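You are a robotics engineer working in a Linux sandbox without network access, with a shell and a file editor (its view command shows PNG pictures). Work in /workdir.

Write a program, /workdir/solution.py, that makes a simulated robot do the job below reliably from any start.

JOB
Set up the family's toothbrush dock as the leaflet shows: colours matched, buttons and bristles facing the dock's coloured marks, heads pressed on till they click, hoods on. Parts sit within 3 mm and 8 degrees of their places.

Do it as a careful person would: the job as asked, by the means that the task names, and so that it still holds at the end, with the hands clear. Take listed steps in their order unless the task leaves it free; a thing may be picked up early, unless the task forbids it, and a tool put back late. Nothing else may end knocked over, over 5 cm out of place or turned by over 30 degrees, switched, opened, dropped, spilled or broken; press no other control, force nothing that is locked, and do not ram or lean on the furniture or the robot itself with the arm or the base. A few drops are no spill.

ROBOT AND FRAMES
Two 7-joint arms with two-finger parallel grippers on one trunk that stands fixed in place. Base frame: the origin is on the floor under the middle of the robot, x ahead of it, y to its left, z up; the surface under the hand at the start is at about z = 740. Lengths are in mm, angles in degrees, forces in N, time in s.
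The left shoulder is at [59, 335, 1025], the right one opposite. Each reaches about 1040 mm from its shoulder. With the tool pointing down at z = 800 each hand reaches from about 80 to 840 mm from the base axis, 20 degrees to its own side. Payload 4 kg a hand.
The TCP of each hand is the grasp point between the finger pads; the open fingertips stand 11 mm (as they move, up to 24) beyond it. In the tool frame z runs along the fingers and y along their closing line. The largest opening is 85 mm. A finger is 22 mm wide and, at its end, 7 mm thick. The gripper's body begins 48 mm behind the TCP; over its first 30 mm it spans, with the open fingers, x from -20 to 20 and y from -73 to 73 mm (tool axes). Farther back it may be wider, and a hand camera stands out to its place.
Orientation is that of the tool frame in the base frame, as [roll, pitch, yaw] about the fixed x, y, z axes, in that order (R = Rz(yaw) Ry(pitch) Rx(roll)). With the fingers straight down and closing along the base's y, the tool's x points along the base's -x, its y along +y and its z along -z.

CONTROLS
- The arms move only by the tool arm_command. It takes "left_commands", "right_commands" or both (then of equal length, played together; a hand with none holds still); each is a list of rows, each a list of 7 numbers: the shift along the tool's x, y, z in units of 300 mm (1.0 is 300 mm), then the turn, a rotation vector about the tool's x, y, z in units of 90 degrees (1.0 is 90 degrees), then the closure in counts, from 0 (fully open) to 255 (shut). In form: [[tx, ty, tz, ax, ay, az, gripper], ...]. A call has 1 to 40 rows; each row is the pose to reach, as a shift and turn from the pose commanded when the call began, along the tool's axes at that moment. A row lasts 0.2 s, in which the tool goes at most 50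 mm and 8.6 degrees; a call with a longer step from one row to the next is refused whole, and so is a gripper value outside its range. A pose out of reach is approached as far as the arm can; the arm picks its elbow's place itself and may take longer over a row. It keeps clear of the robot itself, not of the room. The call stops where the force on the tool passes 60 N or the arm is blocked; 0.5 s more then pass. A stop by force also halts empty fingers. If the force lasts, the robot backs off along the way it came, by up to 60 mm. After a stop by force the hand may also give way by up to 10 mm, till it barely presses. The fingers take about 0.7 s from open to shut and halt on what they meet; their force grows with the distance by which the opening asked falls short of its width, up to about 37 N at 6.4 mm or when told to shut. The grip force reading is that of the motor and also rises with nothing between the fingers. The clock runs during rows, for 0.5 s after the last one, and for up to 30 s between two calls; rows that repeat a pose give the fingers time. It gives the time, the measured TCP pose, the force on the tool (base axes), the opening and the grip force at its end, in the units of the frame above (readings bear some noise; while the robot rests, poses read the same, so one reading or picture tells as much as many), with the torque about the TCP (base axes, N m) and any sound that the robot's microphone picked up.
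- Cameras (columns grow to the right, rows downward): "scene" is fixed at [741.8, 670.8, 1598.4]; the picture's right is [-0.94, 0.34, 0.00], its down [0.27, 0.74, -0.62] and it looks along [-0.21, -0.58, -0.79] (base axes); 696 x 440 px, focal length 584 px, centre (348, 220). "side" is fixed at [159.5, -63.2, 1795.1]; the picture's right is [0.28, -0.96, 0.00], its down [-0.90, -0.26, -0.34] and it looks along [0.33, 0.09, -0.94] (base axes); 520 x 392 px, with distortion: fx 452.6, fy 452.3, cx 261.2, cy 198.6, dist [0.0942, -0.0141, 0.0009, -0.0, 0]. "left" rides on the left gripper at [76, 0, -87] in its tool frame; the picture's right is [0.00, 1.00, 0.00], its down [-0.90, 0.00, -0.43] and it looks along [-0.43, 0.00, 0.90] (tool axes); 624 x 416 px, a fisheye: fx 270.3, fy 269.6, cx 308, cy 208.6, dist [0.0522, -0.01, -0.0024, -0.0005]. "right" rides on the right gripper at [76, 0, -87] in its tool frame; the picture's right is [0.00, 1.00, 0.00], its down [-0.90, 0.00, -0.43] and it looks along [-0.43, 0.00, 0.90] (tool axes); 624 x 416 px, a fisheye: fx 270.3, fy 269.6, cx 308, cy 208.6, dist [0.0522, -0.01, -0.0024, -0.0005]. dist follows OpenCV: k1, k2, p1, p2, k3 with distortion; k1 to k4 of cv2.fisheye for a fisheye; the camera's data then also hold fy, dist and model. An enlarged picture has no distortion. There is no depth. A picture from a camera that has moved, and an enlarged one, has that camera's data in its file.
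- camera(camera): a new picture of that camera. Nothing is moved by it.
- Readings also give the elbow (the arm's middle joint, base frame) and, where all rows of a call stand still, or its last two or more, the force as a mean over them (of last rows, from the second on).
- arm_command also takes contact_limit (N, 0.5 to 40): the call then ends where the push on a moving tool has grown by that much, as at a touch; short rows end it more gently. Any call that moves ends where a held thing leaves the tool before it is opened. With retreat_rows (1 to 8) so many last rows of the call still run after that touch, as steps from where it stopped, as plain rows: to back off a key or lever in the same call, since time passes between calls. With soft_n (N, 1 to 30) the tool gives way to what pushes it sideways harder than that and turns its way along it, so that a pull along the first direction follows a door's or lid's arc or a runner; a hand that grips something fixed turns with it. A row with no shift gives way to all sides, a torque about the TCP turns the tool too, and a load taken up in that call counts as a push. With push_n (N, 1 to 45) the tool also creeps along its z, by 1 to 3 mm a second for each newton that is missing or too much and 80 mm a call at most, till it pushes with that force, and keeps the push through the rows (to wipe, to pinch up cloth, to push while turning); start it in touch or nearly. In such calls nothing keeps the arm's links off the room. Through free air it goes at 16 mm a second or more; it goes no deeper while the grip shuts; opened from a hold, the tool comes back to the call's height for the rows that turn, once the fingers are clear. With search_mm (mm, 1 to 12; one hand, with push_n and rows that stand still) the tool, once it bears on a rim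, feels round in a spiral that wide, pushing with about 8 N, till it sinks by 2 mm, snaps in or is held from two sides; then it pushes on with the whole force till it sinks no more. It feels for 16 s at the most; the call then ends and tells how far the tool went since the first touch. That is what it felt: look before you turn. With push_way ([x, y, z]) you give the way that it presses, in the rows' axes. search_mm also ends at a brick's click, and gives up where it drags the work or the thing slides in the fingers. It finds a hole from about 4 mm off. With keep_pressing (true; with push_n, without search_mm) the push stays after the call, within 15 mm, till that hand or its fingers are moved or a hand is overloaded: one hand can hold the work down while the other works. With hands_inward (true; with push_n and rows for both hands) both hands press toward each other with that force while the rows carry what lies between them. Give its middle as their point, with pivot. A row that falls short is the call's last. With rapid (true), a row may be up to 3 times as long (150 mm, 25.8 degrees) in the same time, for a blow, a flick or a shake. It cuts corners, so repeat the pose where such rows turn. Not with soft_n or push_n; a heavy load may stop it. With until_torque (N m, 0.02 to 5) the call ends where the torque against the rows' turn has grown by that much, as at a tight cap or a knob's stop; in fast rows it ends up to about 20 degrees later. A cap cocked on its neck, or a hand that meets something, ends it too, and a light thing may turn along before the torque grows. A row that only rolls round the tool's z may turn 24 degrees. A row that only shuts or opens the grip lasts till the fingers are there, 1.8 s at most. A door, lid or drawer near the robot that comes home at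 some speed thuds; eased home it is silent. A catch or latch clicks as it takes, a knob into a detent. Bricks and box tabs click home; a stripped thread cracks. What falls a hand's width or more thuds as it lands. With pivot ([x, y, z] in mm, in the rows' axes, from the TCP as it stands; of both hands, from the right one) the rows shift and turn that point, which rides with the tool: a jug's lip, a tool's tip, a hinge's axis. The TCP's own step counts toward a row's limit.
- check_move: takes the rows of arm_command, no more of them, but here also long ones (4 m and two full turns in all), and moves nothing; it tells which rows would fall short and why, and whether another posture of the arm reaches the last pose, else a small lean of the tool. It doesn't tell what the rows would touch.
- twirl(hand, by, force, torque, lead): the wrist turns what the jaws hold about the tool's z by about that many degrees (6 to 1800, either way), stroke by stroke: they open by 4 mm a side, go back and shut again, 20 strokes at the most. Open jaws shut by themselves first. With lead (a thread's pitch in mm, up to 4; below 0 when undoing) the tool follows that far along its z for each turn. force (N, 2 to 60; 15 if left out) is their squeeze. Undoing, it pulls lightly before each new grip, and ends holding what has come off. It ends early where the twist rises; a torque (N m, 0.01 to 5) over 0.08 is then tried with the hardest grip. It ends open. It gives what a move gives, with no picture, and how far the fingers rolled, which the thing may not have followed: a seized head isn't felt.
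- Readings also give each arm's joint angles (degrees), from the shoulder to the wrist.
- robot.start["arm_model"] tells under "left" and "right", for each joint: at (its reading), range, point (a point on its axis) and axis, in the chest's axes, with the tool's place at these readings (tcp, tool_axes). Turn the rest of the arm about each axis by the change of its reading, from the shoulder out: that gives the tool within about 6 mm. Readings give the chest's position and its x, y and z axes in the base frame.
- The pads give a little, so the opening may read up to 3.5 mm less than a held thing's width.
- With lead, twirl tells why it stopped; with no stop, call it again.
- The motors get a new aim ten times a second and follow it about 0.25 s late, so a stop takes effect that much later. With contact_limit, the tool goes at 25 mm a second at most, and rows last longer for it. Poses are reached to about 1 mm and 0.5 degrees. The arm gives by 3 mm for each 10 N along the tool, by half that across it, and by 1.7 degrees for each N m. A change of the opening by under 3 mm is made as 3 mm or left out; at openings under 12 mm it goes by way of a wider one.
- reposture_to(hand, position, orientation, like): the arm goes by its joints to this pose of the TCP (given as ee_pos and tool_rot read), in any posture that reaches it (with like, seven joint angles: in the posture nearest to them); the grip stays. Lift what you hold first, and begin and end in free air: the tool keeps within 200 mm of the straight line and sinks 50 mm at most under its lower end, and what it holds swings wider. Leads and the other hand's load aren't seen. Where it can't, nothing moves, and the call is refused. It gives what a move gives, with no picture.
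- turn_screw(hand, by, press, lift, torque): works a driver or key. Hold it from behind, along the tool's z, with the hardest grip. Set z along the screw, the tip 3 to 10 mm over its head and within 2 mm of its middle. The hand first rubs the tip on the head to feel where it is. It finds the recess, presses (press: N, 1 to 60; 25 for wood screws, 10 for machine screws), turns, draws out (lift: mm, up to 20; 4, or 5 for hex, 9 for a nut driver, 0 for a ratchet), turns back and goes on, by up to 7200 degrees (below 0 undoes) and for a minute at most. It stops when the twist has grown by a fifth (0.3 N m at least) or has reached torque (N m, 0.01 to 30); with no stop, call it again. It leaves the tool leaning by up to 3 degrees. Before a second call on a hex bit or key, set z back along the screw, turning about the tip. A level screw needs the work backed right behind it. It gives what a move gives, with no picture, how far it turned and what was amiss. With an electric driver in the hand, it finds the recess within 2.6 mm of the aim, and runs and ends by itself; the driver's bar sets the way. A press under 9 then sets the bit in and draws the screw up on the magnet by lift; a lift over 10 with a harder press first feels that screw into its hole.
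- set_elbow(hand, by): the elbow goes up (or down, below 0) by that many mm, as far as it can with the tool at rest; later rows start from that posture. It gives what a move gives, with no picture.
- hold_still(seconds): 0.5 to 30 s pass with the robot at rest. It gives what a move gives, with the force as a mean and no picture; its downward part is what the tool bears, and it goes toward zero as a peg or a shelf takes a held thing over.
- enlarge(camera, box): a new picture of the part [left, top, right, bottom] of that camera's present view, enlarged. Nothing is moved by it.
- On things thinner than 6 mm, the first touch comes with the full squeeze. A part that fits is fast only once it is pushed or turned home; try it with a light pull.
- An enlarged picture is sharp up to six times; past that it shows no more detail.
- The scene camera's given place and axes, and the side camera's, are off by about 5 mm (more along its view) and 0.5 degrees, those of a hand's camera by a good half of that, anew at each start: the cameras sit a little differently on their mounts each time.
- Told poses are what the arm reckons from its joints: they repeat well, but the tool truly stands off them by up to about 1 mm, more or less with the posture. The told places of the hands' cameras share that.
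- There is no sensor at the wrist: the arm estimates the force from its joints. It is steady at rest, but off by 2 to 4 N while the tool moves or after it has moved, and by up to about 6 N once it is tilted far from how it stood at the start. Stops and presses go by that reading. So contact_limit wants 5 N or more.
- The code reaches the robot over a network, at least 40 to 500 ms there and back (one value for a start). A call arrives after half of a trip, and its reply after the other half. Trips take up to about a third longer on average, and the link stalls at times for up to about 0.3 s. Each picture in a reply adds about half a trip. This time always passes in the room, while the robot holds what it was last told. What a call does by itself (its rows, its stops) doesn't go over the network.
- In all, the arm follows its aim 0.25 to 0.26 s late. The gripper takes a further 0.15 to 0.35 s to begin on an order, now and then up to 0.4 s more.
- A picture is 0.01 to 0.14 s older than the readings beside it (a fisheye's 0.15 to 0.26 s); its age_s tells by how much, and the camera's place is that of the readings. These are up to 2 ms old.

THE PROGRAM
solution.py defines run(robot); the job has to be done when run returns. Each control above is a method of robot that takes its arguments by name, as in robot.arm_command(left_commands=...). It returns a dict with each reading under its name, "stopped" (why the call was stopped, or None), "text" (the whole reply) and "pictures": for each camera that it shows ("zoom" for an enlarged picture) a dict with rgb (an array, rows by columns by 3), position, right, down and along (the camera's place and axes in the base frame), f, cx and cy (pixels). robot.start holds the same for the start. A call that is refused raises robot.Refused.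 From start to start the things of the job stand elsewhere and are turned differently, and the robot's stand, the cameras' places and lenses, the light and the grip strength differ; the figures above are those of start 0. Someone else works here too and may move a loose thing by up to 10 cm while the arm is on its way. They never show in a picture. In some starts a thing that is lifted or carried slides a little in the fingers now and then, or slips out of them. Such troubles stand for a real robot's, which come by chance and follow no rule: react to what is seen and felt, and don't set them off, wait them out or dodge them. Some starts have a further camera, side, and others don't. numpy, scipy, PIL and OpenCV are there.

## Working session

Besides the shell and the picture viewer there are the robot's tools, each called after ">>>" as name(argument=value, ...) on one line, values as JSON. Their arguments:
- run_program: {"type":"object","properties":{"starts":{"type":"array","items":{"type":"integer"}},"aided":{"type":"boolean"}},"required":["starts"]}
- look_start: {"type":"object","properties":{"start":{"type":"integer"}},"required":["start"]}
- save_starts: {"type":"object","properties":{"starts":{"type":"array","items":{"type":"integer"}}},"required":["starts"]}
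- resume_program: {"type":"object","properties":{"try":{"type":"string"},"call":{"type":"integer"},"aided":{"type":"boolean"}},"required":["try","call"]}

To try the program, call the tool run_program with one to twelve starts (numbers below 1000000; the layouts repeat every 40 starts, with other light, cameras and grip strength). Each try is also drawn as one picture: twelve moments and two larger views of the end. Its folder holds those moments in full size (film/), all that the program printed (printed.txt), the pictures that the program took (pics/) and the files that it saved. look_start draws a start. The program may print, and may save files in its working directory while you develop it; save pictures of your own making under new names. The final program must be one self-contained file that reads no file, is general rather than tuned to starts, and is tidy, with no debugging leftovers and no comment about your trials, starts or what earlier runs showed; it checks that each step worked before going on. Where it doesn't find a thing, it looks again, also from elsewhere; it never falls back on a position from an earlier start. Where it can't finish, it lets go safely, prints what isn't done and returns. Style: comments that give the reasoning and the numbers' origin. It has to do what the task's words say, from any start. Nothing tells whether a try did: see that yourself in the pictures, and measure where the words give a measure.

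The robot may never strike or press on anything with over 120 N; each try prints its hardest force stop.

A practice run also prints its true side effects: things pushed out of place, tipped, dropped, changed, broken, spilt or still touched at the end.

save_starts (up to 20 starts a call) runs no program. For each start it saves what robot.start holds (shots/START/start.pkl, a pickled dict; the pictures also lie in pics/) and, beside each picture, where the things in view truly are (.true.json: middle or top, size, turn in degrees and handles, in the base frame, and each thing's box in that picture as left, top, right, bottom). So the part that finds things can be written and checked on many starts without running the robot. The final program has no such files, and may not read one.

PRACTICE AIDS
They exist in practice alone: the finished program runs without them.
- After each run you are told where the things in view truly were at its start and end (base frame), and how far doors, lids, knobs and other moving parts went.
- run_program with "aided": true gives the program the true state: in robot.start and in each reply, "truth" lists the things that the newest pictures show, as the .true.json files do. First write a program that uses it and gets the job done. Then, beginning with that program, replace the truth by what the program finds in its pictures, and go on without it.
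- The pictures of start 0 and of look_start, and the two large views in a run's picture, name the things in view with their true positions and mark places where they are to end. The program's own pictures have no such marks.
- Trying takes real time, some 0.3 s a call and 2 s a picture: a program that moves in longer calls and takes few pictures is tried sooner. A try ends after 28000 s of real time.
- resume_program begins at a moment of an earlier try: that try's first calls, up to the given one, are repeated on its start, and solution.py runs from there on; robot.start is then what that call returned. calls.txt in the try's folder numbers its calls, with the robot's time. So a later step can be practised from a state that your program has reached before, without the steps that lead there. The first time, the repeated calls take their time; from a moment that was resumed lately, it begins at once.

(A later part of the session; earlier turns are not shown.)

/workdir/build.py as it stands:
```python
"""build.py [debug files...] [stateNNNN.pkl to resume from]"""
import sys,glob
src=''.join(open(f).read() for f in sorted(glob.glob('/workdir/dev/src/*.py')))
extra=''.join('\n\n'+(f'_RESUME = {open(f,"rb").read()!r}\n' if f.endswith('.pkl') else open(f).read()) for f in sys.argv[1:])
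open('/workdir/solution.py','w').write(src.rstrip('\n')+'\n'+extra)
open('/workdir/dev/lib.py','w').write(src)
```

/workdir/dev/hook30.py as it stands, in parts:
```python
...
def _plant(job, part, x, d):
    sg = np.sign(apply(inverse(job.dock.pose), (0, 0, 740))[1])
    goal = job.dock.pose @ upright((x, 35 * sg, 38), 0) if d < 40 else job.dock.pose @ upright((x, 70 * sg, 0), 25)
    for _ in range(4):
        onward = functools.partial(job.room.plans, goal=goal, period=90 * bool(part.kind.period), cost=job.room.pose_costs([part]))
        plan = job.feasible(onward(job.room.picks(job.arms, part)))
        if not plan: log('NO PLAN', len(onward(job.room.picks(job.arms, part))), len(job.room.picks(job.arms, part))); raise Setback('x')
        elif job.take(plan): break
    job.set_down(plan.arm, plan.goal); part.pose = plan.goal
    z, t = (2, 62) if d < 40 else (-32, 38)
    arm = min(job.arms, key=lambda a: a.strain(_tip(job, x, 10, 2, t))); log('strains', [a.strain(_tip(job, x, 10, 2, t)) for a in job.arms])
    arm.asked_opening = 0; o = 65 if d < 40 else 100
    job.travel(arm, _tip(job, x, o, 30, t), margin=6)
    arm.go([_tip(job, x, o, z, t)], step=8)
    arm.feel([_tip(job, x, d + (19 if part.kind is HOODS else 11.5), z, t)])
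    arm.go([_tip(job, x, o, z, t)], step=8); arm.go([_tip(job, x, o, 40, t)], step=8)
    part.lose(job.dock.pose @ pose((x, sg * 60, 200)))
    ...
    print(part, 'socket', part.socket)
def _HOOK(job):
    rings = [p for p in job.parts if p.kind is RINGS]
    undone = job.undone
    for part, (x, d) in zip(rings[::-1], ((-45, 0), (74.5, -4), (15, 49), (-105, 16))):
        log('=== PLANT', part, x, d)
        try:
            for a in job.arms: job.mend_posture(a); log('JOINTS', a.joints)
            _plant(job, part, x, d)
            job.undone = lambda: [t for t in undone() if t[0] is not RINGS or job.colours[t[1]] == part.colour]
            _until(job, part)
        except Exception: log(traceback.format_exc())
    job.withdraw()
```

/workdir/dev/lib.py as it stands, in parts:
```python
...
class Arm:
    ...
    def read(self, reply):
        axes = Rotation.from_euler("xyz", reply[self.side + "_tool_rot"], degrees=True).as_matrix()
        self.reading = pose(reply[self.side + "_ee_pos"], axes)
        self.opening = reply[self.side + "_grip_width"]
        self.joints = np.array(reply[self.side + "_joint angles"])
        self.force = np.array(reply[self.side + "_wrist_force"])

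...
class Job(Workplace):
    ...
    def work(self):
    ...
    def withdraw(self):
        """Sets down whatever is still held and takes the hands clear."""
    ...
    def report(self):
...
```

```bash
cd /workdir; grep -v "^    fit\|look_from\|^FILL\| park\|elbow\|reach_for\| take \| put " runs/041_start44/log.txt | cut -c1-190 | head -70
```

```text
  DRAG pink collar ring lost=False n64 [607.2 165.2 778.9] [17.1 17.3  8. ] call 0
        truth dock [607 118 757] y-89 t0; rinsing beaker [608   0 802] y-37 t0; teal handle [605 254 834] y-89 t0; teal ring [587 224 778] y-3 t0; bristle hood [522  77 754] y18 t0; pink han
      #5 r rake (530.4 163.8 811.9 az1 t62) e[ 0.1 -0.1 -0.3] w0.0 F[ 1.7 -0.8 -0.5] J[  99   75   57   90   29   16 -110]
      #6 r rake (593.9 164.8 812.4 az1 t62) e[ 0.1 -0.1  0.2] w0.0 F[ 0.7  0.3 -2.2] J[  90   75   55   84   29   14 -106]
      #7 r rake (594.1 165.2 801.5 az1 t62) e[0.3 0.3 2.3] w0.0 F[ 1.2 -0.1  2.7] J[  90   77   56   83   29   14 -107]
      #8 r rake (594.0 165.3 801.7 az1 t62) e[-0.1  0.1  0.2] w0.0 F[ 1.6  0.5 -0.1] J[  90   77   56   83   29   14 -107]
        truth pink ring [578 164 778] y-159 t0
      #9 r rake (560.8 164.5 802.1 az1 t62) e[ 0.2 -0.2  1.7] w0.0 F[3.  0.8 3. ] J[  95   77   57   87   28   14 -108]
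      #10 r rake (530.3 164.3 811.6 az1 t62) e[-0.   0.4 -0.6] w0.0 F[ 2.2 -0.1 -1.3] J[  98   74   56   90   30   16 -110]
FIND pink collar ring (607.2 165.3 775.0 y-2.6 l0.0) call 10 real 511
  suspects [(0.93, [577.0, 165.0, 774.0]), (0.73, [581.0, 43.0, 774.0])] lost: ['pink collar ring']
  FOUND pink collar ring lost=False (577.6 165.4 775.4 y-2.1 l0.0)
  TAKE pink collar ring (577.6 165.4 775.4 y-2.1 l0.0) right face [15.   0.  17.2] tilt 38 open 26.2 cost 8.0 goal (606.3 195.1 888.0 y60.9 l0.0)
      #40 r grip (570.3 163.5 801.2 az13 t38) e w17.2 F[ 1.9  0.4 -0.8] J[ 67  55  24  84  25  16 -68]
  PUT call 41
        truth pink ring [576 165 812] y-160 t0
      #43 r carry_to_dock (574.0 149.1 957.7 az76 t38) e[-0.   0.4  0. ] w17.2 F[ 0.4  0.7 -0.6] J[  8  49 -48  76  17  35  31]
        truth pink ring [575 156 935] y-97 t0
      #45 r view_seat (613.1 138.7 958.1 az76 t38) e[ 0.3 -0.3  0.4] w17.2 F[-0.7  0.4 -1.2] J[  7  53 -48  69  17  40  34]
        truth pink ring [614 145 935] y-97 t0
   seat (605.6 194.3 888.9 y60.9 l0.0)
        truth pink ring [606 193 893] y-97 t0
      #51 r grip (604.2 186.7 915.1 az76 t38) e w26.8 F[ 0.3  1.1 -0.1] J[ 14  57 -45  67  18  36  32]
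      #52 r let_go (603.8 187.3 946.1 az76 t38) e[-0.3  0.5 -0.2] w26.8 F[ 0.8  0.9 -1.4] J[ 14  55 -45  65  17  40  31]
CHECK pink collar ring -75.0 call 52
   off 0.0 (0.3 -1.3 1.3 y150.0 l0.0)
  DRAG teal collar ring lost=False n64 [590.  226.1 779.2] [17.  17.3  8. ] call 55
      #58 r rake (529.3 223.7 812.0 az1 t62) e[-0.  -0.3 -0.4] w0.0 F[ 1.2 -0.2  0.1] J[ 97  78  58  77  14  25 -96]
      #59 r rake (576.4 224.7 812.0 az1 t62) e[-0.2  0.  -0.4] w0.0 F[ 1.4  0.2 -1.8] J[ 91  78  56  72  14  25 -94]
      #60 r rake (576.0 225.3 802.3 az1 t62) e[-0.6  0.6  2.9] w0.0 F[ 0.4 -0.6  3.6] J[ 91  80  57  71  14  25 -94]
      #61 r rake (575.2 226.1 802.9 az1 t62) e[-0.8  0.8  0.6] w0.0 F[ 1.1 -0.2 -0.1] J[ 91  80  57  71  14  25 -94]
        truth teal ring [575 224 778] y-2 t0
      #62 r rake (558.1 225.2 801.9 az1 t62) e[-0.4 -0.1  0.6] w0.0 F[3.4 0.5 1.4] J[ 93  80  57  73  14  25 -95]
      #63 r rake (529.4 224.3 812.0 az1 t62) e[ 0.1  0.3 -0.4] w0.0 F[ 0.9  0.6 -1.9] J[ 97  78  58  76  14  25 -95]
FIND teal collar ring (590.1 226.2 775.2 y-1.0 l0.0) call 63 real 613
  suspects [(0.96, [572.0, 225.0, 774.0])] lost: ['teal collar ring']
  FOUND teal collar ring lost=False (574.9 225.6 775.0 y-1.0 l0.0)
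  TAKE teal collar ring (574.9 225.6 775.0 y-1.0 l0.0) right face [15.   0.  17.2] tilt 38 open 26.2 cost 9.1 goal (476.0 201.0 740.0 y90.0 l0.0)
      #91 r grip (567.6 223.6 803.1 az14 t38) e w17.2 F[1.2 0.8 0. ] J[ 63  58  11  72  37  28 -75]
  SETDOWN (476.0 201.0 740.0 y90.0 l0.0) call 92
        truth teal ring [575 225 813] y-2 t0
      #94 r set_down (477.9 193.4 798.5 az105 t38) e[-0.2 -0.1  0.1] w17.2 F[0.1 1.1 0.9] J[ 36  56   1  78 126 -46 -72]
        truth teal ring [476 200 774] y89 t0
      #96 r set_down (478.4 193.6 778.1 az105 t38) e[ 0.1 -0.2 -0.2] w17.2 F[-0.9  0.7  0.2] J[ 36  58   0  77 124 -45 -70]
      #97 r set_down (479.0 193.9 768.9 az105 t38) e[0.7 0.1 2.6] w17.2 F[-0.2 -0.4  6.5] J[ 36  59   0  77 124 -44 -69]
      #98 r set_down (478.9 193.9 768.9 az105 t38) e[-0.1  0.   0. ] w17.2 F[0.5 0.7 2.2] J[ 36  59   0  77 124 -44 -69]
        truth teal ring [477 201 744] y90 t0
      #99 r grip (478.9 193.8 768.9 az105 t38) e w27.2 F[0.6 0.6 1.7] J[ 36  59   0  77 124 -44 -69]
      #100 r let_go (478.9 193.7 794.0 az105 t38) e[-0.  -0.2  0.1] w27.2 F[ 0.1  0.9 -2.2] J[ 36  57   1  77 125 -46 -71]
      #102 r mend_posture (530.9 -330.2 1159.4 az0 t30) e[ 0.9 -0.2 -0.6] w27.2 F[ 1.7  1.  -0.9] J[  78   23  111   94  141  -69 -144]
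  TAKE teal collar ring (476.0 201.0 740.0 y90.0 l0.0) left face [345.    0.   17.2] tilt 10 open 33.2 cost 0.0 goal (605.4 255.1 888.0 y-89.1 l0.0)
      #112 l grip (477.1 198.5 768.9 az75 t10) e w17.2 F[-2.8  0.5  1.4] J[  28   41    5  107   12   34 -109]
  PUT call 113
        truth teal ring [477 201 758] y90 t0
!! SLID teal collar ring by [-0.5 -2.2  0.1] tool [1.1 2.  0.1] t0 call 115
      #116 l carry_to_dock (629.0 268.5 957.2 az-104 t10) e[-0.3 -0.2 -0.3] w17.2 F[-1.7 -0.9  1.1] J[-23  53 -59  62  33  83  79]
        truth teal ring [628 264 933] y-90 t0
      #118 l view_seat (590.6 278.8 957.0 az-104 t10) e[ 0.1  0.4 -0.5] w17.2 F[ 0.  -2.2 -1.2] J[-28  50 -62  72  33  79  77]
        truth teal ring [590 274 933] y-90 t0
   seat (605.7 254.7 887.7 y-89.1 l0.0)
        truth teal ring [606 254 893] y-89 t0
      #125 l grip (606.8 258.1 917.7 az-104 t10) e w27.2 F[-1.6 -0.6  0.7] J[-24  53 -58  72  34  75  74]
      #126 l let_go (606.6 257.7 945.1 az-104 t10) e[-0.2 -0.5 -0.3] w27.2 F[-1.1 -0.3 -1.4] J[-24  51 -59  69  33  79  75]
CHECK teal collar ring -135.0 call 126
   off 0.8 (0.1 -0.2 1.6 y-0.0 l0.0)
END calls 131 real 751
```

```bash
cd /workdir; python3 - <<'E'
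s=open('dev/hook30.py').read()
s=s[:s.index('def _HOOK')].replace("35 * sg, 38), 0)","33 * sg, 34), 0)")+'''def _HOOK(job):
    part = job.parts[-3]
    _plant(job, part, -45, 4)
    real, n = job.suspects, [0]
    def blind(*a):
        n[0] += 1
        return real(*a) if n[0] > 6 else []
    job.suspects = blind
    job.work(); job.withdraw(); job.report()
'''
open('dev/hook32.py','w').write(s)
E
python3 build.py dev/debug.py dev/state30b.pkl dev/hook32.py
```

```text
(no output)
```

>>> resume_program(try="033_start30", call=546, aided=true)

```text
start 30: the program ran to its end; ended at 3070 s after 1007 calls; force stops 0; side effects: none; picture: runs/042_start30/film.png
truly, at the start (base frame, mm): toothbrush dock middle [635.0, -19.0, 757.0], turned 98.0 degrees; rinsing beaker middle [675.0, -475.0, 780.0], turned 127.0 degrees; teal toothbrush handle middle [776.0, 268.0, 825.0], turned -99.0 degrees; teal collar ring middle [445.0, -133.0, 744.0], turned 120.0 degrees; bristle hood middle [643.0, -272.0, 754.0], turned 13.0 degrees; pink toothbrush handle middle [658.0, 279.0, 825.0], turned -106.0 degrees; pink collar ring middle [419.0, 40.0, 744.0], turned 43.0 degrees; bristle hood middle [399.0, -339.0, 754.0], turned 141.0 degrees; yellow toothbrush handle middle [627.0, 195.0, 825.0], turned -15.0 degrees; yellow collar ring middle [496.0, 312.0, 744.0], turned 178.0 degrees; bristle hood middle [476.0, -85.0, 754.0], turned 178.0 degrees; red toothbrush handle middle [513.0, 155.0, 825.0], turned -77.0 degrees; red collar ring middle [529.0, -217.0, 744.0], turned -141.0 degrees; bristle hood middle [553.0, -255.0, 754.0], turned -85.0 degrees; toothbrush head middle [476.0, -350.0, 793.0], turned -53.0 degrees; toothbrush head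 middle [506.0, -390.0, 793.0], turned -53.0 degrees
truly, at the end (base frame, mm): toothbrush dock middle [635.0, -19.0, 757.0], turned 98.0 degrees; rinsing beaker middle [619.0, 98.0, 802.0], turned 109.0 degrees; teal toothbrush handle middle [652.0, -152.0, 833.0], turned 96.0 degrees; teal collar ring middle [652.0, -152.0, 893.0], turned -40.0 degrees; bristle hood middle [640.0, -32.0, 961.0], turned -77.0 degrees; pink toothbrush handle middle [644.0, -93.0, 833.0], turned 98.0 degrees; pink collar ring middle [644.0, -93.0, 893.0], turned 71.0 degrees; bristle hood middle [648.0, -93.0, 962.0], turned -82.0 degrees; yellow toothbrush handle middle [636.0, -34.0, 833.0], turned 101.0 degrees; yellow collar ring middle [636.0, -34.0, 893.0], turned 59.0 degrees; bristle hood middle [657.0, -152.0, 961.0], turned -85.0 degrees; red toothbrush handle middle [629.0, 26.0, 833.0], turned 90.0 degrees; red collar ring middle [629.0, 27.0, 893.0], turned -65.0 degrees; bristle hood middle [629.0, 23.0, 961.0], turned 173.0 degrees; toothbrush head middle [655.0, -152.0, 935.0], turned 93.0 degrees; toothbrush head middle [647.0, -93.0, 936.0], turned 98.0 degrees
Setback: the hood is nowhere to be seen.
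Setback: the hood is nowhere to be seen.
Setback: the hood is nowhere to be seen.
Setback: the hood isn't in its place any more.
Setback: the head isn't in its place any more.
Setback: the head is nowhere to be seen.
Setback: the hood is nowhere to be seen.
Setback: the head is nowhere to be seen.
Setback: the hood is nowhere to be seen.
Setback: the head is nowhere to be seen.
Setback: the hood is nowhere to be seen.
Setback: the head is nowhere to be seen.
Setback: the hood is nowhere to be seen.
Setback: the head is nowhere to be seen.
Setback: the hood is nowhere to be seen.
Setback: the head is nowhere to be seen.
Setback: the hood is nowhere to be seen.
Not done: red's head, red's hood.
```

```bash
cd /workdir; grep -n -v "^    fit\|look_from\| park\|elbow\|reach_for\| survey \|check failed" runs/042_start30/log.txt | cut -c1-190 | sed -n '22,135p'
```

```text
31:      #25 l _plant (559.4 -74.0 835.5 az8 t62) e[-0.2  0.   0.3] w0.0 F[ 1.4 -3.2 -2.1] J[ 42  63 -34  95 -72 -81  36]
32:      #27 l mend_posture (530.9 329.8 1159.8 az0 t30) e[ 0.9 -0.2 -0.2] w0.0 F[ 2.2 -3.   0. ] J[ -68   28 -102   91 -136  -70  144]
33:FIND hood (580.9 -71.1 940.0 y97.6 l0.0) call 28 real 72
48:!! SETBACK the hood is nowhere to be seen call 64
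49:FIND hood (580.9 -71.1 940.0 y97.6 l0.0) call 64 real 114
64:!! SETBACK the hood is nowhere to be seen call 100
65:FILL hood -15.0 call 100 real 157
68:  TAKE hood (643.0 -272.0 740.0 y13.0 l0.0) right face [90.   0.  17.5] tilt 20 open 33.5 cost 0.0 goal (641.1 -32.8 947.0 y-82.4 l0.0)
69:      #105 r take (644.9 -280.1 818.3 az103 t20) e[ 0.5 -2.1 -0.6] w34.1 F[0.4 0.2 0. ] J[-17  58 -28  66   4  65 102]
75:      #110 r grip (644.9 -278.2 774.1 az103 t20) e w17.6 F[0.5 0.8 0.7] J[-17  61 -26  68   4  60 104]
76:      #111 r take (645.4 -278.2 788.5 az103 t20) e[0.3 0.1 0.3] w17.6 F[ 0.4 -2.9  0. ] J[-17  60 -26  67   4  61 103]
77:  PUT call 111
78:        truth bristle hood [ 643 -272  768] y13 t0
79:      #114 r carry_to_dock (603.4 -17.3 1018.7 az8 t20) e[0.4 0.4 0.1] w17.6 F[ 2.  -1.2  0.6] J[ 38  32   7  71   6  59 -28]
80:        truth bristle hood [609 -16 999] y-83 t0
81:      #116 r view_seat (608.0 -57.2 1018.5 az8 t20) e[-0.3  0.2 -0.1] w17.6 F[1.6 1.1 0.2] J[ 34  30   6  75   5  57 -24]
82:        truth bristle hood [613 -56 999] y-83 t1
86:   seat (641.8 -33.3 945.9 y-81.7 l0.0)
87:      #119 r put (636.9 -33.5 1019.3 az8 t18) e[-0.6  0.4 -0. ] w17.6 F[-0.4  1.  -0.3] J[ 33  36   5  64   4  64 -22]
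88:      #120 r put (637.7 -34.0 1011.6 az8 t18) e[ 0.2 -0.1  0.3] w17.6 F[ 1.  -2.   0.9] J[ 33  36   5  64   4  62 -22]
89:      #121 r put (638.3 -33.6 980.7 az8 t18) e[0.8 0.3 1.9] w17.6 F[ 0.9 -1.3  2.8] J[ 33  37   6  68   4  57 -23]
90:      #122 r put (638.2 -33.7 980.7 az8 t18) e[-0.1 -0.1  0. ] w17.6 F[ 0.3 -0.9  0.6] J[ 33  38   6  68   4  58 -23]
91:        truth bristle hood [642 -33 961] y-82 t1
92:      #123 r grip (638.2 -33.7 980.7 az8 t18) e w27.9 F[ 0.3 -0.8 -0.1] J[ 33  37   6  68   4  58 -23]
93:      #124 r let_go (638.0 -33.7 1006.4 az8 t18) e[-0.2 -0.  -0.4] w27.9 F[ 0.6 -0.4  0.8] J[ 33  36   6  65   4  62 -23]
94:CHECK hood -15.0 call 124
99:   off 0.2 (0.0 -0.5 1.0 y0.4 l0.0)
100:FILL hood 45.0 call 127 real 222
103:  TAKE hood (553.0 -255.0 740.0 y-85.0 l0.0) left face [ 0.   0.  20.5] tilt 30 open 36.5 cost 0.9 goal (633.1 26.7 947.0 y-82.4 l0.0)
104:      #132 l take (550.9 -246.6 817.4 az-85 t30) e[-1.4 -0.1 -1.4] w36.8 F[ 0.5 -2.8  0.1] J[ 23  68 -49  58  34  43  27]
110:      #137 l grip (552.7 -246.4 774.0 az-85 t30) e w20.4 F[ 1.6 -2.1  2.9] J[ 23  72 -48  59  35  39  27]
111:      #138 l take (552.5 -246.6 788.5 az-85 t30) e[-0.1 -0.2  0.6] w20.4 F[ 0.9 -2.9 -1.3] J[ 23  71 -48  59  35  40  27]
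112:  PUT call 138
113:        truth bristle hood [ 553 -255  768] y-85 t0
114:      #141 l carry_to_dock (647.8 68.0 1017.6 az-82 t30) e[-0.   0.5  0.4] w20.4 F[ 0.2 -0.7  0.6] J[-14  54 -65  60  25  69  48]
115:        truth bristle hood [649  60 997] y-82 t0
116:      #143 l view_seat (608.7 62.6 1016.8 az-82 t30) e[ 0.5  0.3 -0.4] w20.4 F[ 2.2 -2.4  1.3] J[-17  50 -66  70  23  64  46]
117:        truth bristle hood [610  54 997] y-82 t0
121:   seat (632.9 27.1 948.1 y-82.8 l0.0)
122:      #146 l put (631.6 35.2 1021.8 az-83 t31) e[-0.2 -0.1  0.2] w20.4 F[ 0.7 -1.1  0.7] J[-12  52 -65  63  24  66  46]
123:      #147 l put (632.1 35.2 1013.6 az-83 t31) e[ 0.3 -0.1  0. ] w20.4 F[ 0.8 -2.3  3.2] J[-12  53 -65  64  24  65  46]
124:      #148 l put (632.2 35.8 981.0 az-83 t31) e[ 0.4  0.5 -0.1] w20.4 F[ 2.5 -2.5  1.8] J[-13  54 -63  67  25  61  46]
125:        truth bristle hood [633  27 961] y-83 t0
126:      #149 l grip (631.8 35.8 981.1 az-83 t31) e w30.8 F[ 2.1 -1.9 -0.4] J[-13  54 -63  67  25  61  47]
127:      #150 l let_go (632.0 35.1 1009.4 az-83 t31) e[ 0.1 -0.5  0.5] w30.8 F[ 1.3 -2.7 -1.7] J[-12  53 -65  64  24  65  46]
128:CHECK hood 45.0 call 150
133:   off 0.3 (0.7 1.5 1.3 y-0.3 l0.0)
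134:FILL hood -75.0 call 153 real 283
137:  TAKE hood (399.0 -339.0 740.0 y141.0 l0.0) right face [90.   0.  17.5] tilt 10 open 33.5 cost 1.7 goal (649.1 -92.2 947.0 y-82.4 l0.0)
138:      #159 r take (401.3 -337.3 818.8 az-129 t10) e[ 0.5 -0.5  0.6] w33.1 F[-0.6 -1.8  0.3] J[  38   36   46  119  -25   43 -105]
147:      #167 r grip (401.0 -338.0 773.3 az-129 t10) e w17.6 F[ 0.6 -0.7 -0.3] J[  33   41   41  121  -31   36 -101]
148:      #168 r take (400.9 -338.1 787.6 az-129 t10) e[-0.2  0.1  0.4] w17.6 F[-0.2 -1.5 -1.4] J[  35   40   42  121  -30   38 -102]
149:  PUT call 168
150:        truth bristle hood [ 399 -339  768] y141 t0
151:      #171 r carry_to_dock (629.1 -74.7 1017.5 az8 t10) e[0.1 0.  0.2] w17.6 F[ 0.1 -0.3  0.8] J[ 30  38   9  58  -3  74 -15]
152:        truth bristle hood [631 -74 999] y-82 t0
153:      #173 r view_seat (634.1 -114.5 1017.1 az8 t10) e[-0.2 -0.1 -0.1] w17.6 F[ 1.3 -0.5  1.6] J[ 26  36   8  62  -3  73 -11]
154:        truth bristle hood [ 636 -113  998] y-83 t0
158:   seat (649.6 -92.5 947.1 y-81.8 l0.0)
159:      #176 r put (647.1 -93.2 1019.7 az8 t10) e[-0.2  0.2  0.3] w17.6 F[ 1.1 -1.5 -0.7] J[ 27  39   8  56  -3  75 -12]
160:      #177 r put (647.3 -93.2 1010.9 az8 t10) e[ 0.   0.2 -0.5] w17.6 F[ 0.  -0.7 -0.3] J[ 27  39   8  57  -3  74 -12]
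161:      #178 r put (647.4 -93.1 981.4 az8 t10) e[0.1 0.3 2.5] w17.6 F[-0.8  0.8  4.9] J[ 27  40   8  62  -3  69 -12]
162:      #179 r put (647.4 -93.1 981.4 az8 t10) e[0. 0. 0.] w17.6 F[-0.7  1.2  2.1] J[ 27  40   8  61  -3  69 -12]
163:        truth bristle hood [649 -92 962] y-82 t0
164:      #180 r grip (647.4 -93.1 981.4 az8 t10) e w27.9 F[-0.7  1.2  1.8] J[ 27  40   8  61  -3  69 -12]
165:      #181 r let_go (647.2 -92.9 1007.8 az8 t10) e[-0.2  0.2  0.4] w27.9 F[-0.3 -1.6 -1. ] J[ 27  39   8  58  -3  73 -13]
166:CHECK hood -75.0 call 181
171:   off 0.1 (-0.3 -0.5 0.8 y0.8 l0.0)
172:FIND hood (580.9 -71.1 940.0 y97.6 l0.0) call 184 real 347
185:!! SETBACK the hood is nowhere to be seen call 218
186:FIND hood (580.9 -71.1 940.0 y97.6 l0.0) call 218 real 383
192:  suspects [(0.86, [642.0, -64.0, 774.0])] lost: ['hood']
204:  FOUND hood lost=False (638.0 -64.6 774.3 y-82.0 l0.1)
205:FILL hood -135.0 call 238 real 424
206:  DRAG hood lost=False n186 [638.  -64.6 788.3] [22.2 19.6 28. ] call 238
208:        truth teal handle [ 653 -152  833] y97 t0; teal ring [ 653 -152  893] y-40 t0; bristle hood [640 -33 961] y-76 t1; yellow handle [636 -33 833] y102 t0; red ring [629  26 893] y-5
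209:      #242 l rake (562.8 -73.8 831.4 az8 t62) e[-1.8 -0.5 -0.1] w0.0 F[ 0.4 -3.3 -0.2] J[  71   57   14   96   87   46 -148]
210:      #243 l rake (624.7 -65.6 831.6 az7 t62) e[ 0.2 -0.4  0.1] w0.0 F[-0.4 -3.9 -1.6] J[  65   59   15   91   89   42 -145]
211:      #244 l rake (625.1 -66.2 822.7 az8 t62) e[ 0.6 -1.   4.2] w0.0 F[ 0.9 -4.9  3.5] J[  65   60   16   90   91   42 -147]
212:      #245 l rake (625.1 -66.3 822.8 az8 t62) e[ 0.  -0.1  0.1] w0.0 F[ 1.9 -4.6 -1.2] J[  65   60   16   90   91   42 -147]
213:        truth bristle hood [607 -69 788] y-82 t0
214:      #246 l rake (594.1 -70.0 822.7 az8 t63) e[-0.8  0.3  1.2] w0.0 F[ 1.8 -3.9  3.4] J[  68   59   15   93   90   44 -149]
215:      #247 l rake (564.9 -73.6 831.3 az8 t62) e[ 0.3 -0.3 -0.2] w0.0 F[ 2.3 -5.  -1.9] J[  70   57   14   96   88   46 -148]
216:FIND hood (638.0 -64.6 774.3 y-82.0 l0.1) call 247 real 469
222:  suspects [(0.93, [611.0, -69.0, 774.0]), (0.89, [598.0, -42.0, 774.0]), (0.43, [861.0, 185.0, 740.0])] lost: ['hood']
234:  FOUND hood lost=False (607.3 -69.1 774.3 y-81.7 l0.0)
235:FILL hood -135.0 call 267 real 516
237:  TAKE hood (607.3 -69.1 774.3 y-81.7 l0.0) left face [90.   0.  17.5] tilt 38 open 33.5 cost 7.0 goal (657.1 -151.7 947.0 y-82.4 l0.0)
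238:      #271 l take (596.8 -70.7 863.1 az8 t38) e[-1.6 -0.4 -0.4] w33.1 F[ 0.2 -2.1  0.5] J[  47   48   -6   82   58   44 -100]
244:      #276 l grip (598.6 -70.4 808.0 az8 t38) e w17.6 F[ 0.6 -3.7  1.6] J[  49   53   -2   84   62   39 -107]
245:      #277 l take (598.5 -69.9 838.2 az8 t38) e[0.1 0.3 0.5] w17.6 F[ 2.8 -5.6 -0.7] J[  48   50   -4   83   59   42 -103]
246:  PUT call 277
247:      #279 l carry_to_dock (600.4 -139.0 1016.7 az8 t38) e[-0.6  0.1 -0.4] w17.6 F[ 1.6 -2.5  0.5] J[ 50  46 -12  56  47  67 -79]
248:        truth bristle hood [ 609 -138  997] y-82 t0
249:      #281 l view_seat (606.1 -178.7 1016.8 az8 t38) e[-0.2  0.  -0.3] w17.6 F[ 0.3 -3.7 -0.5] J[ 52  52 -11  43  45  73 -75]
250:        truth bristle hood [ 615 -178  997] y-82 t0
254:   seat (657.5 -151.7 946.5 y-84.9 l0.0)
255:      #284 l put (648.9 -153.0 1019.2 az5 t38) e[ 0.1 -0.5  0.1] w17.6 F[ 0.3 -2.8 -0.7] J[ 47  52 -14  43  46  70 -69]
256:      #285 l put (649.0 -152.7 1010.8 az5 t38) e[ 0.2 -0.2 -0.3] w17.6 F[ 0.7 -4.   0. ] J[ 47  52 -14  46  47  68 -71]
257:      #286 l put (649.1 -152.4 980.7 az5 t38) e[0.3 0.1 2.1] w17.6 F[ 0.8 -4.   2.3] J[ 47  52 -13  50  48  64 -74]
258:      #287 l put (649.1 -152.3 980.8 az5 t38) e[0.  0.1 0.1] w17.6 F[ 0.8 -4.   0.1] J[ 47  52 -13  49  48  64 -74]
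259:        truth bristle hood [ 657 -152  961] y-85 t0
260:      #288 l grip (649.1 -152.3 980.7 az5 t38) e w27.9 F[ 0.9 -3.9 -0.5] J[ 47  52 -13  49  48  64 -74]
261:      #289 l let_go (649.1 -152.5 1007.4 az5 t38) e[ 0.  -0.2  0.6] w27.9 F[ 1.8 -3.1  0.3] J[ 47  52 -13  46  46  67 -71]
262:CHECK hood -135.0 call 289
267:   off 0.0 (0.6 0.2 0.7 y-2.6 l0.0)
268:CHECK beaker 118.0 call 292
272:   off 0.1 (-0.4 0.7 0.1 y0.0 l0.0)
273:CHECK teal handle -135.0 call 295
277:   off 0.6 (0.8 1.2 0.6 y0.0 l0.0)
282:CHECK hood -135.0 call 302
287:   off 0.4 (0.1 0.4 2.0 y-2.5 l0.0)
288:CHECK pink handle -75.0 call 305
292:   off 1.1 (0.4 0.9 1.1 y0.0 l0.0)
```

```bash
cd /workdir; sed -n '198,209p' runs/042_start30/log.txt | cut -c1-420; grep -n "look_from" runs/042_start30/log.txt | awk -F: '$1>186 && $1<206' | cut -c1-150; sed -n '292,335p' runs/042_start30/log.txt | cut -c1-170
```

```text
    fit36 identify (641.7 -45.8 782.8 y-82.0 l90.0)>(641.2 -45.9 783.7 y-84.5 l85.1) s=0.34 e=-11
    fit37 identify (645.6 -73.5 782.8 y98.0 l90.0)>(643.7 -73.7 786.3 y95.2 l94.9) s=0.35 e=-9
    fit38 identify (652.8 -63.4 784.2 y-172.0 l90.0)>(653.4 -62.8 782.9 y-173.0 l88.8) s=0.46 e=10
    fit39 identify (627.1 -66.9 784.2 y8.0 l90.0)>(625.7 -65.9 788.2 y7.2 l91.2) s=0.38 e=-5
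    fit40 identify (638.0 -64.5 802.0 y-82.0 l180.0)>(638.0 -64.6 802.3 y-82.2 l180.0) s=0.58 e=43
    fit41 identify (638.0 -64.5 802.0 y98.0 l180.0)>(638.0 -64.6 802.3 y97.8 l180.0) s=0.58 e=43
  FOUND hood lost=False (638.0 -64.6 774.3 y-82.0 l0.1)
FILL hood -135.0 call 238 real 424
  DRAG hood lost=False n186 [638.  -64.6 788.3] [22.2 19.6 28. ] call 238
      #239 r park (399.9 -479.7 1029.2 az0 t-0) e[-0.1  0.3 -0.8] w85.2 F[0.3 0.1 1.1] J[-15  10  11  99  -2  72  27]
        truth teal handle [ 653 -152  833] y97 t0; teal ring [ 653 -152  893] y-40 t0; bristle hood [640 -33 961] y-76 t1; yellow handle [636 -33 833] y102 t0; red ring [629  26 893] y-51 t0; bristle hood [630  23 961] y-159 t0
      #242 l rake (562.8 -73.8 831.4 az8 t62) e[-1.8 -0.5 -0.1] w0.0 F[ 0.4 -3.3 -0.2] J[  71   57   14   96   87   46 -148]
187:      #220 l look_from (449.5 -72.2 928.1 az0 t30) e[ 0.9 -1.1  1.4] w85.2 F[ 1.1 -3.5  0.6] J[ 43  34 -26  96  55  52 -98]
188:      #223 l look_from (560.3 24.3 953.0 az0 t0) e[ 0.4  0.1 -0. ] w85.2 F[ 1.9 -1.6 -0.7] J[ 14  47 -39  61  28  80 -48]
191:      #228 r look_from (558.8 -166.0 953.2 az-0 t0) e[-1.   0.4  0.2] w85.2 F[-2.  -1.7  1.4] J[ 17  34  -1  78   1  69 -19]
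193:      #231 r look_from (510.9 -58.9 880.5 az-15 t30) e[ 0.2 -0.7 -0.2] w85.2 F[ 0.1 -1.3 -0.2] J[ 67  34  31 107  18  28 -73]
194:      #234 r look_from (598.3 44.5 940.2 az-15 t15) e[ 0.2 -0.  -0.1] w85.2 F[ 0.6 -0.1 -0.5] J[ 47  46  15  59   2  66 -53]
195:      #237 r look_from (623.6 -179.0 956.9 az15 t-0) e[-0.3 -0.1 -0.1] w85.2 F[ 0.3 -0.1  0.2] J[16 41  3 62 -2 77  1]
   off 1.1 (0.4 0.9 1.1 y0.0 l0.0)
      #310 r look_from (703.0 -91.0 1015.0 az15 t15) e[-0.2  0.1 -0.4] w85.2 F[-0.2 -0.2 -1.3] J[24 44  7 49 -4 72 -3]
    fit70 measure (645.0 -94.2 750.1 y97.6 l0.0)>(645.4 -93.9 750.2 y98.1 l0.0) s=0.95 e=78
    fit71 read_button (645.4 -93.9 750.2 y97.6 l0.0)>(645.3 -93.9 750.1 y98.1 l0.0) s=0.84 e=89
CHECK hood -75.0 call 311
      #313 r look_from (485.0 -52.8 1063.1 az15 t30) e[0.1 0.7 0.6] w85.2 F[-0.1 -0.6 -0.8] J[ 50   9  11 101  15  43 -33]
    fit72 see_on_seat (644.9 -92.7 750.1 y97.6 l0.0)>(643.8 -92.5 750.1 y97.9 l0.5) s=0.76 e=81
    fit73 see_on_seat (650.4 -92.6 948.1 y97.6 l0.0)>(650.1 -92.4 948.0 y99.1 l0.6) s=0.99 e=72
    fit74 see_on_seat (650.2 -92.4 948.5 y97.6 l0.0)>(649.9 -92.4 948.3 y99.1 l0.4) s=0.99 e=72
   off -0.0 (-0.3 -1.0 1.0 y1.5 l0.0)
CHECK yellow handle -15.0 call 314
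      #316 r look_from (471.4 5.5 1004.5 az15 t30) e[-0.2 -0.1 -0.2] w85.2 F[ 0.2 -2.3 -1.2] J[ 57  17  11 103  21  37 -46]
    fit75 see_on_seat (636.8 -33.8 749.0 y97.6 l0.0)>(634.7 -33.4 750.0 y100.0 l0.7) s=0.94 e=101
    fit76 see_on_seat (636.4 -33.4 750.6 y97.6 l0.0)>(634.8 -33.4 750.5 y99.4 l0.6) s=0.93 e=100
   off 1.0 (0.2 1.7 1.0 y0.0 l0.0)
      #319 r look_from (694.8 -32.1 1015.0 az15 t15) e[ 0.2 -0.2 -0.4] w85.2 F[ 0.5 -1.3 -0.3] J[ 27  47   2  43   1  76 -11]
    fit77 measure (637.1 -34.2 750.0 y97.6 l0.0)>(636.9 -34.1 750.0 y92.7 l0.0) s=0.93 e=73
    fit78 read_button (636.9 -34.1 750.0 y103.6 l0.0)>(636.9 -34.1 750.1 y102.4 l0.0) s=0.87 e=93
CHECK hood -15.0 call 320
      #322 r look_from (476.7 6.4 1062.3 az15 t30) e[-0.2  0.1 -0.4] w85.2 F[-0.6 -2.3  0.6] J[ 56  14  10  95  18  46 -42]
    fit79 see_on_seat (636.1 -33.3 750.1 y97.6 l0.0)>(636.8 -33.6 750.3 y96.7 l0.3) s=0.92 e=122
    fit80 see_on_seat (639.9 -32.2 948.3 y103.6 l0.0)>(639.9 -31.9 948.0 y104.7 l0.3) s=0.97 e=69
    fit81 see_on_seat (640.5 -32.8 947.5 y97.6 l0.0)>(640.3 -32.0 947.3 y104.7 l0.6) s=0.97 e=70
   off -0.3 (1.1 1.1 1.0 y7.0 l0.0)
  TURN hood -15.0 by -7.0 call 323
      #326 r turn_in_place (634.1 -33.4 1022.2 az15 t20) e[0.2 0.  0.1] w33.5 F[ 1.1 -0.3  0.6] J[ 32  34   5  68   2  59 -14]
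      #327 r reach_for (632.9 -33.3 1006.5 az15 t20) e[-1.   0.1 -0.6] w33.5 F[ 0.1 -0.6  0.5] J[ 33  34   5  69   2  57 -15]
      #328 r reach_for (633.1 -33.0 982.1 az15 t20) e[-0.8  0.4  0.1] w33.5 F[-0.2  0.2  0.1] J[ 33  35   5  72   2  53 -15]
      #329 r grip (633.1 -33.0 982.5 az15 t20) e w17.6 F[-0.3  0.2  0.3] J[ 33  35   5  72   2  53 -15]
        truth yellow ring [636 -33 893] y50 t0
      #330 r turn_in_place (633.7 -32.6 982.3 az8 t20) e[0.1 0.2 0.1] w17.6 F[-0.7 -1.1  0.7] J[ 36  36   8  71   3  55 -23]
      #331 r grip (633.7 -32.7 982.3 az8 t20) e w27.9 F[-0.7 -0.9  0.1] J[ 36  36   8  71   3  55 -23]
      #332 r let_go (633.5 -32.7 1008.7 az8 t20) e[-0.1  0.  -0.3] w27.9 F[-0.1  0.   1.7] J[ 36  35   8  68   3  59 -23]
CHECK hood -15.0 call 332
      #334 r look_from (475.9 6.2 1062.3 az15 t30) e[ 0.6 -0.5 -0.4] w85.2 F[ 0.3 -3.4 -1.3] J[ 56  14  10  96  18  46 -41]
    fit82 see_on_seat (635.7 -33.7 750.1 y97.6 l0.0)>(636.4 -34.0 750.3 y98.4 l0.4) s=0.91 e=117
    fit83 see_on_seat (639.7 -32.7 948.3 y97.6 l0.0)>(639.7 -32.6 948.2 y98.1 l0.2) s=0.98 e=71
    fit84 see_on_seat (639.9 -32.9 948.1 y97.6 l0.0)>(639.9 -32.7 948.0 y98.1 l0.1) s=0.98 e=71
   off -0.1 (0.3 1.3 1.2 y0.4 l0.0)
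CHECK red handle 45.0 call 335
      #337 r look_from (463.4 65.3 1004.7 az15 t30) e[-0.2  0.3 -0. ] w85.2 F[-1.4 -1.3  1.6] J[ 62  22  10  96  22  41 -53]
    fit85 see_on_seat (629.2 26.1 749.0 y97.6 l0.0)>(627.7 26.2 749.5 y97.7 l0.4) s=0.94 e=100
    fit86 see_on_seat (628.4 26.1 750.6 y97.6 l0.0)>(627.5 26.2 749.9 y97.7 l0.4) s=0.94 e=101
   off 0.5 (0.2 0.7 0.5 y0.0 l0.0)
```

```bash
cd /workdir && ls && wc -l dev/src/*.py && cat dev/hook32.py
```

```text
bak
build.py
dev
lg
lint.py
mont.py
pics
runs
shots
slips.py
sm
solution.py
start0
   106 dev/src/00_head.py
   133 dev/src/10_shapes.py
   361 dev/src/20_vision.py
   149 dev/src/30_survey.py
   218 dev/src/40_arm.py
   400 dev/src/50_plan.py
   942 dev/src/60_job.py
  2309 total
def _tip(job, x, d, z, tilt=62):
    """shut tool whose tips' lowest edge is at dock-local (x, d towards the robot, z over the dock's top)"""
    sg = np.sign(apply(inverse(job.dock.pose), (0, 0, 740))[1])
    axes = tool_axes(yaw_of(job.dock.pose) - 90 * sg, tilt)
    return pose(apply(job.dock.pose, (x, sg * d, 34 + z)) - axes @ (-11, 0, fingertip_z(0)), axes)
def _plant(job, part, x, d):
    sg = np.sign(apply(inverse(job.dock.pose), (0, 0, 740))[1])
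    goal = job.dock.pose @ upright((x, 33 * sg, 34), 0) if d < 40 else job.dock.pose @ upright((x, 70 * sg, 0), 25)
    for _ in range(4):
        onward = functools.partial(job.room.plans, goal=goal, period=90 * bool(part.kind.period), cost=job.room.pose_costs([part]))
        plan = job.feasible(onward(job.room.picks(job.arms, part)))
        if not plan: log('NO PLAN', len(onward(job.room.picks(job.arms, part))), len(job.room.picks(job.arms, part))); raise Setback('x')
        elif job.take(plan): break
    job.set_down(plan.arm, plan.goal); part.pose = plan.goal
    z, t = (2, 62) if d < 40 else (-32, 38)
    arm = min(job.arms, key=lambda a: a.strain(_tip(job, x, 10, 2, t))); log('strains', [a.strain(_tip(job, x, 10, 2, t)) for a in job.arms])
    arm.asked_opening = 0; o = 65 if d < 40 else 100
    job.travel(arm, _tip(job, x, o, 30, t), margin=6)
    arm.go([_tip(job, x, o, z, t)], step=8)
    arm.feel([_tip(job, x, d + (19 if part.kind is HOODS else 11.5), z, t)])
    arm.go([_tip(job, x, o, z, t)], step=8); arm.go([_tip(job, x, o, 40, t)], step=8)
    part.lose(job.dock.pose @ pose((x, sg * 60, 200)))
def _until(job, part):
    for _ in range(14):
        try: job.advance()
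        except Setback as e: print(e)
        if part.socket is not None: break
    print(part, 'socket', part.socket)
def _HOOK(job):
    part = job.parts[-3]
    _plant(job, part, -45, 4)
    real, n = job.suspects, [0]
    def blind(*a):
        n[0] += 1
        return real(*a) if n[0] > 6 else []
    job.suspects = blind
    job.work(); job.withdraw(); job.report()
```

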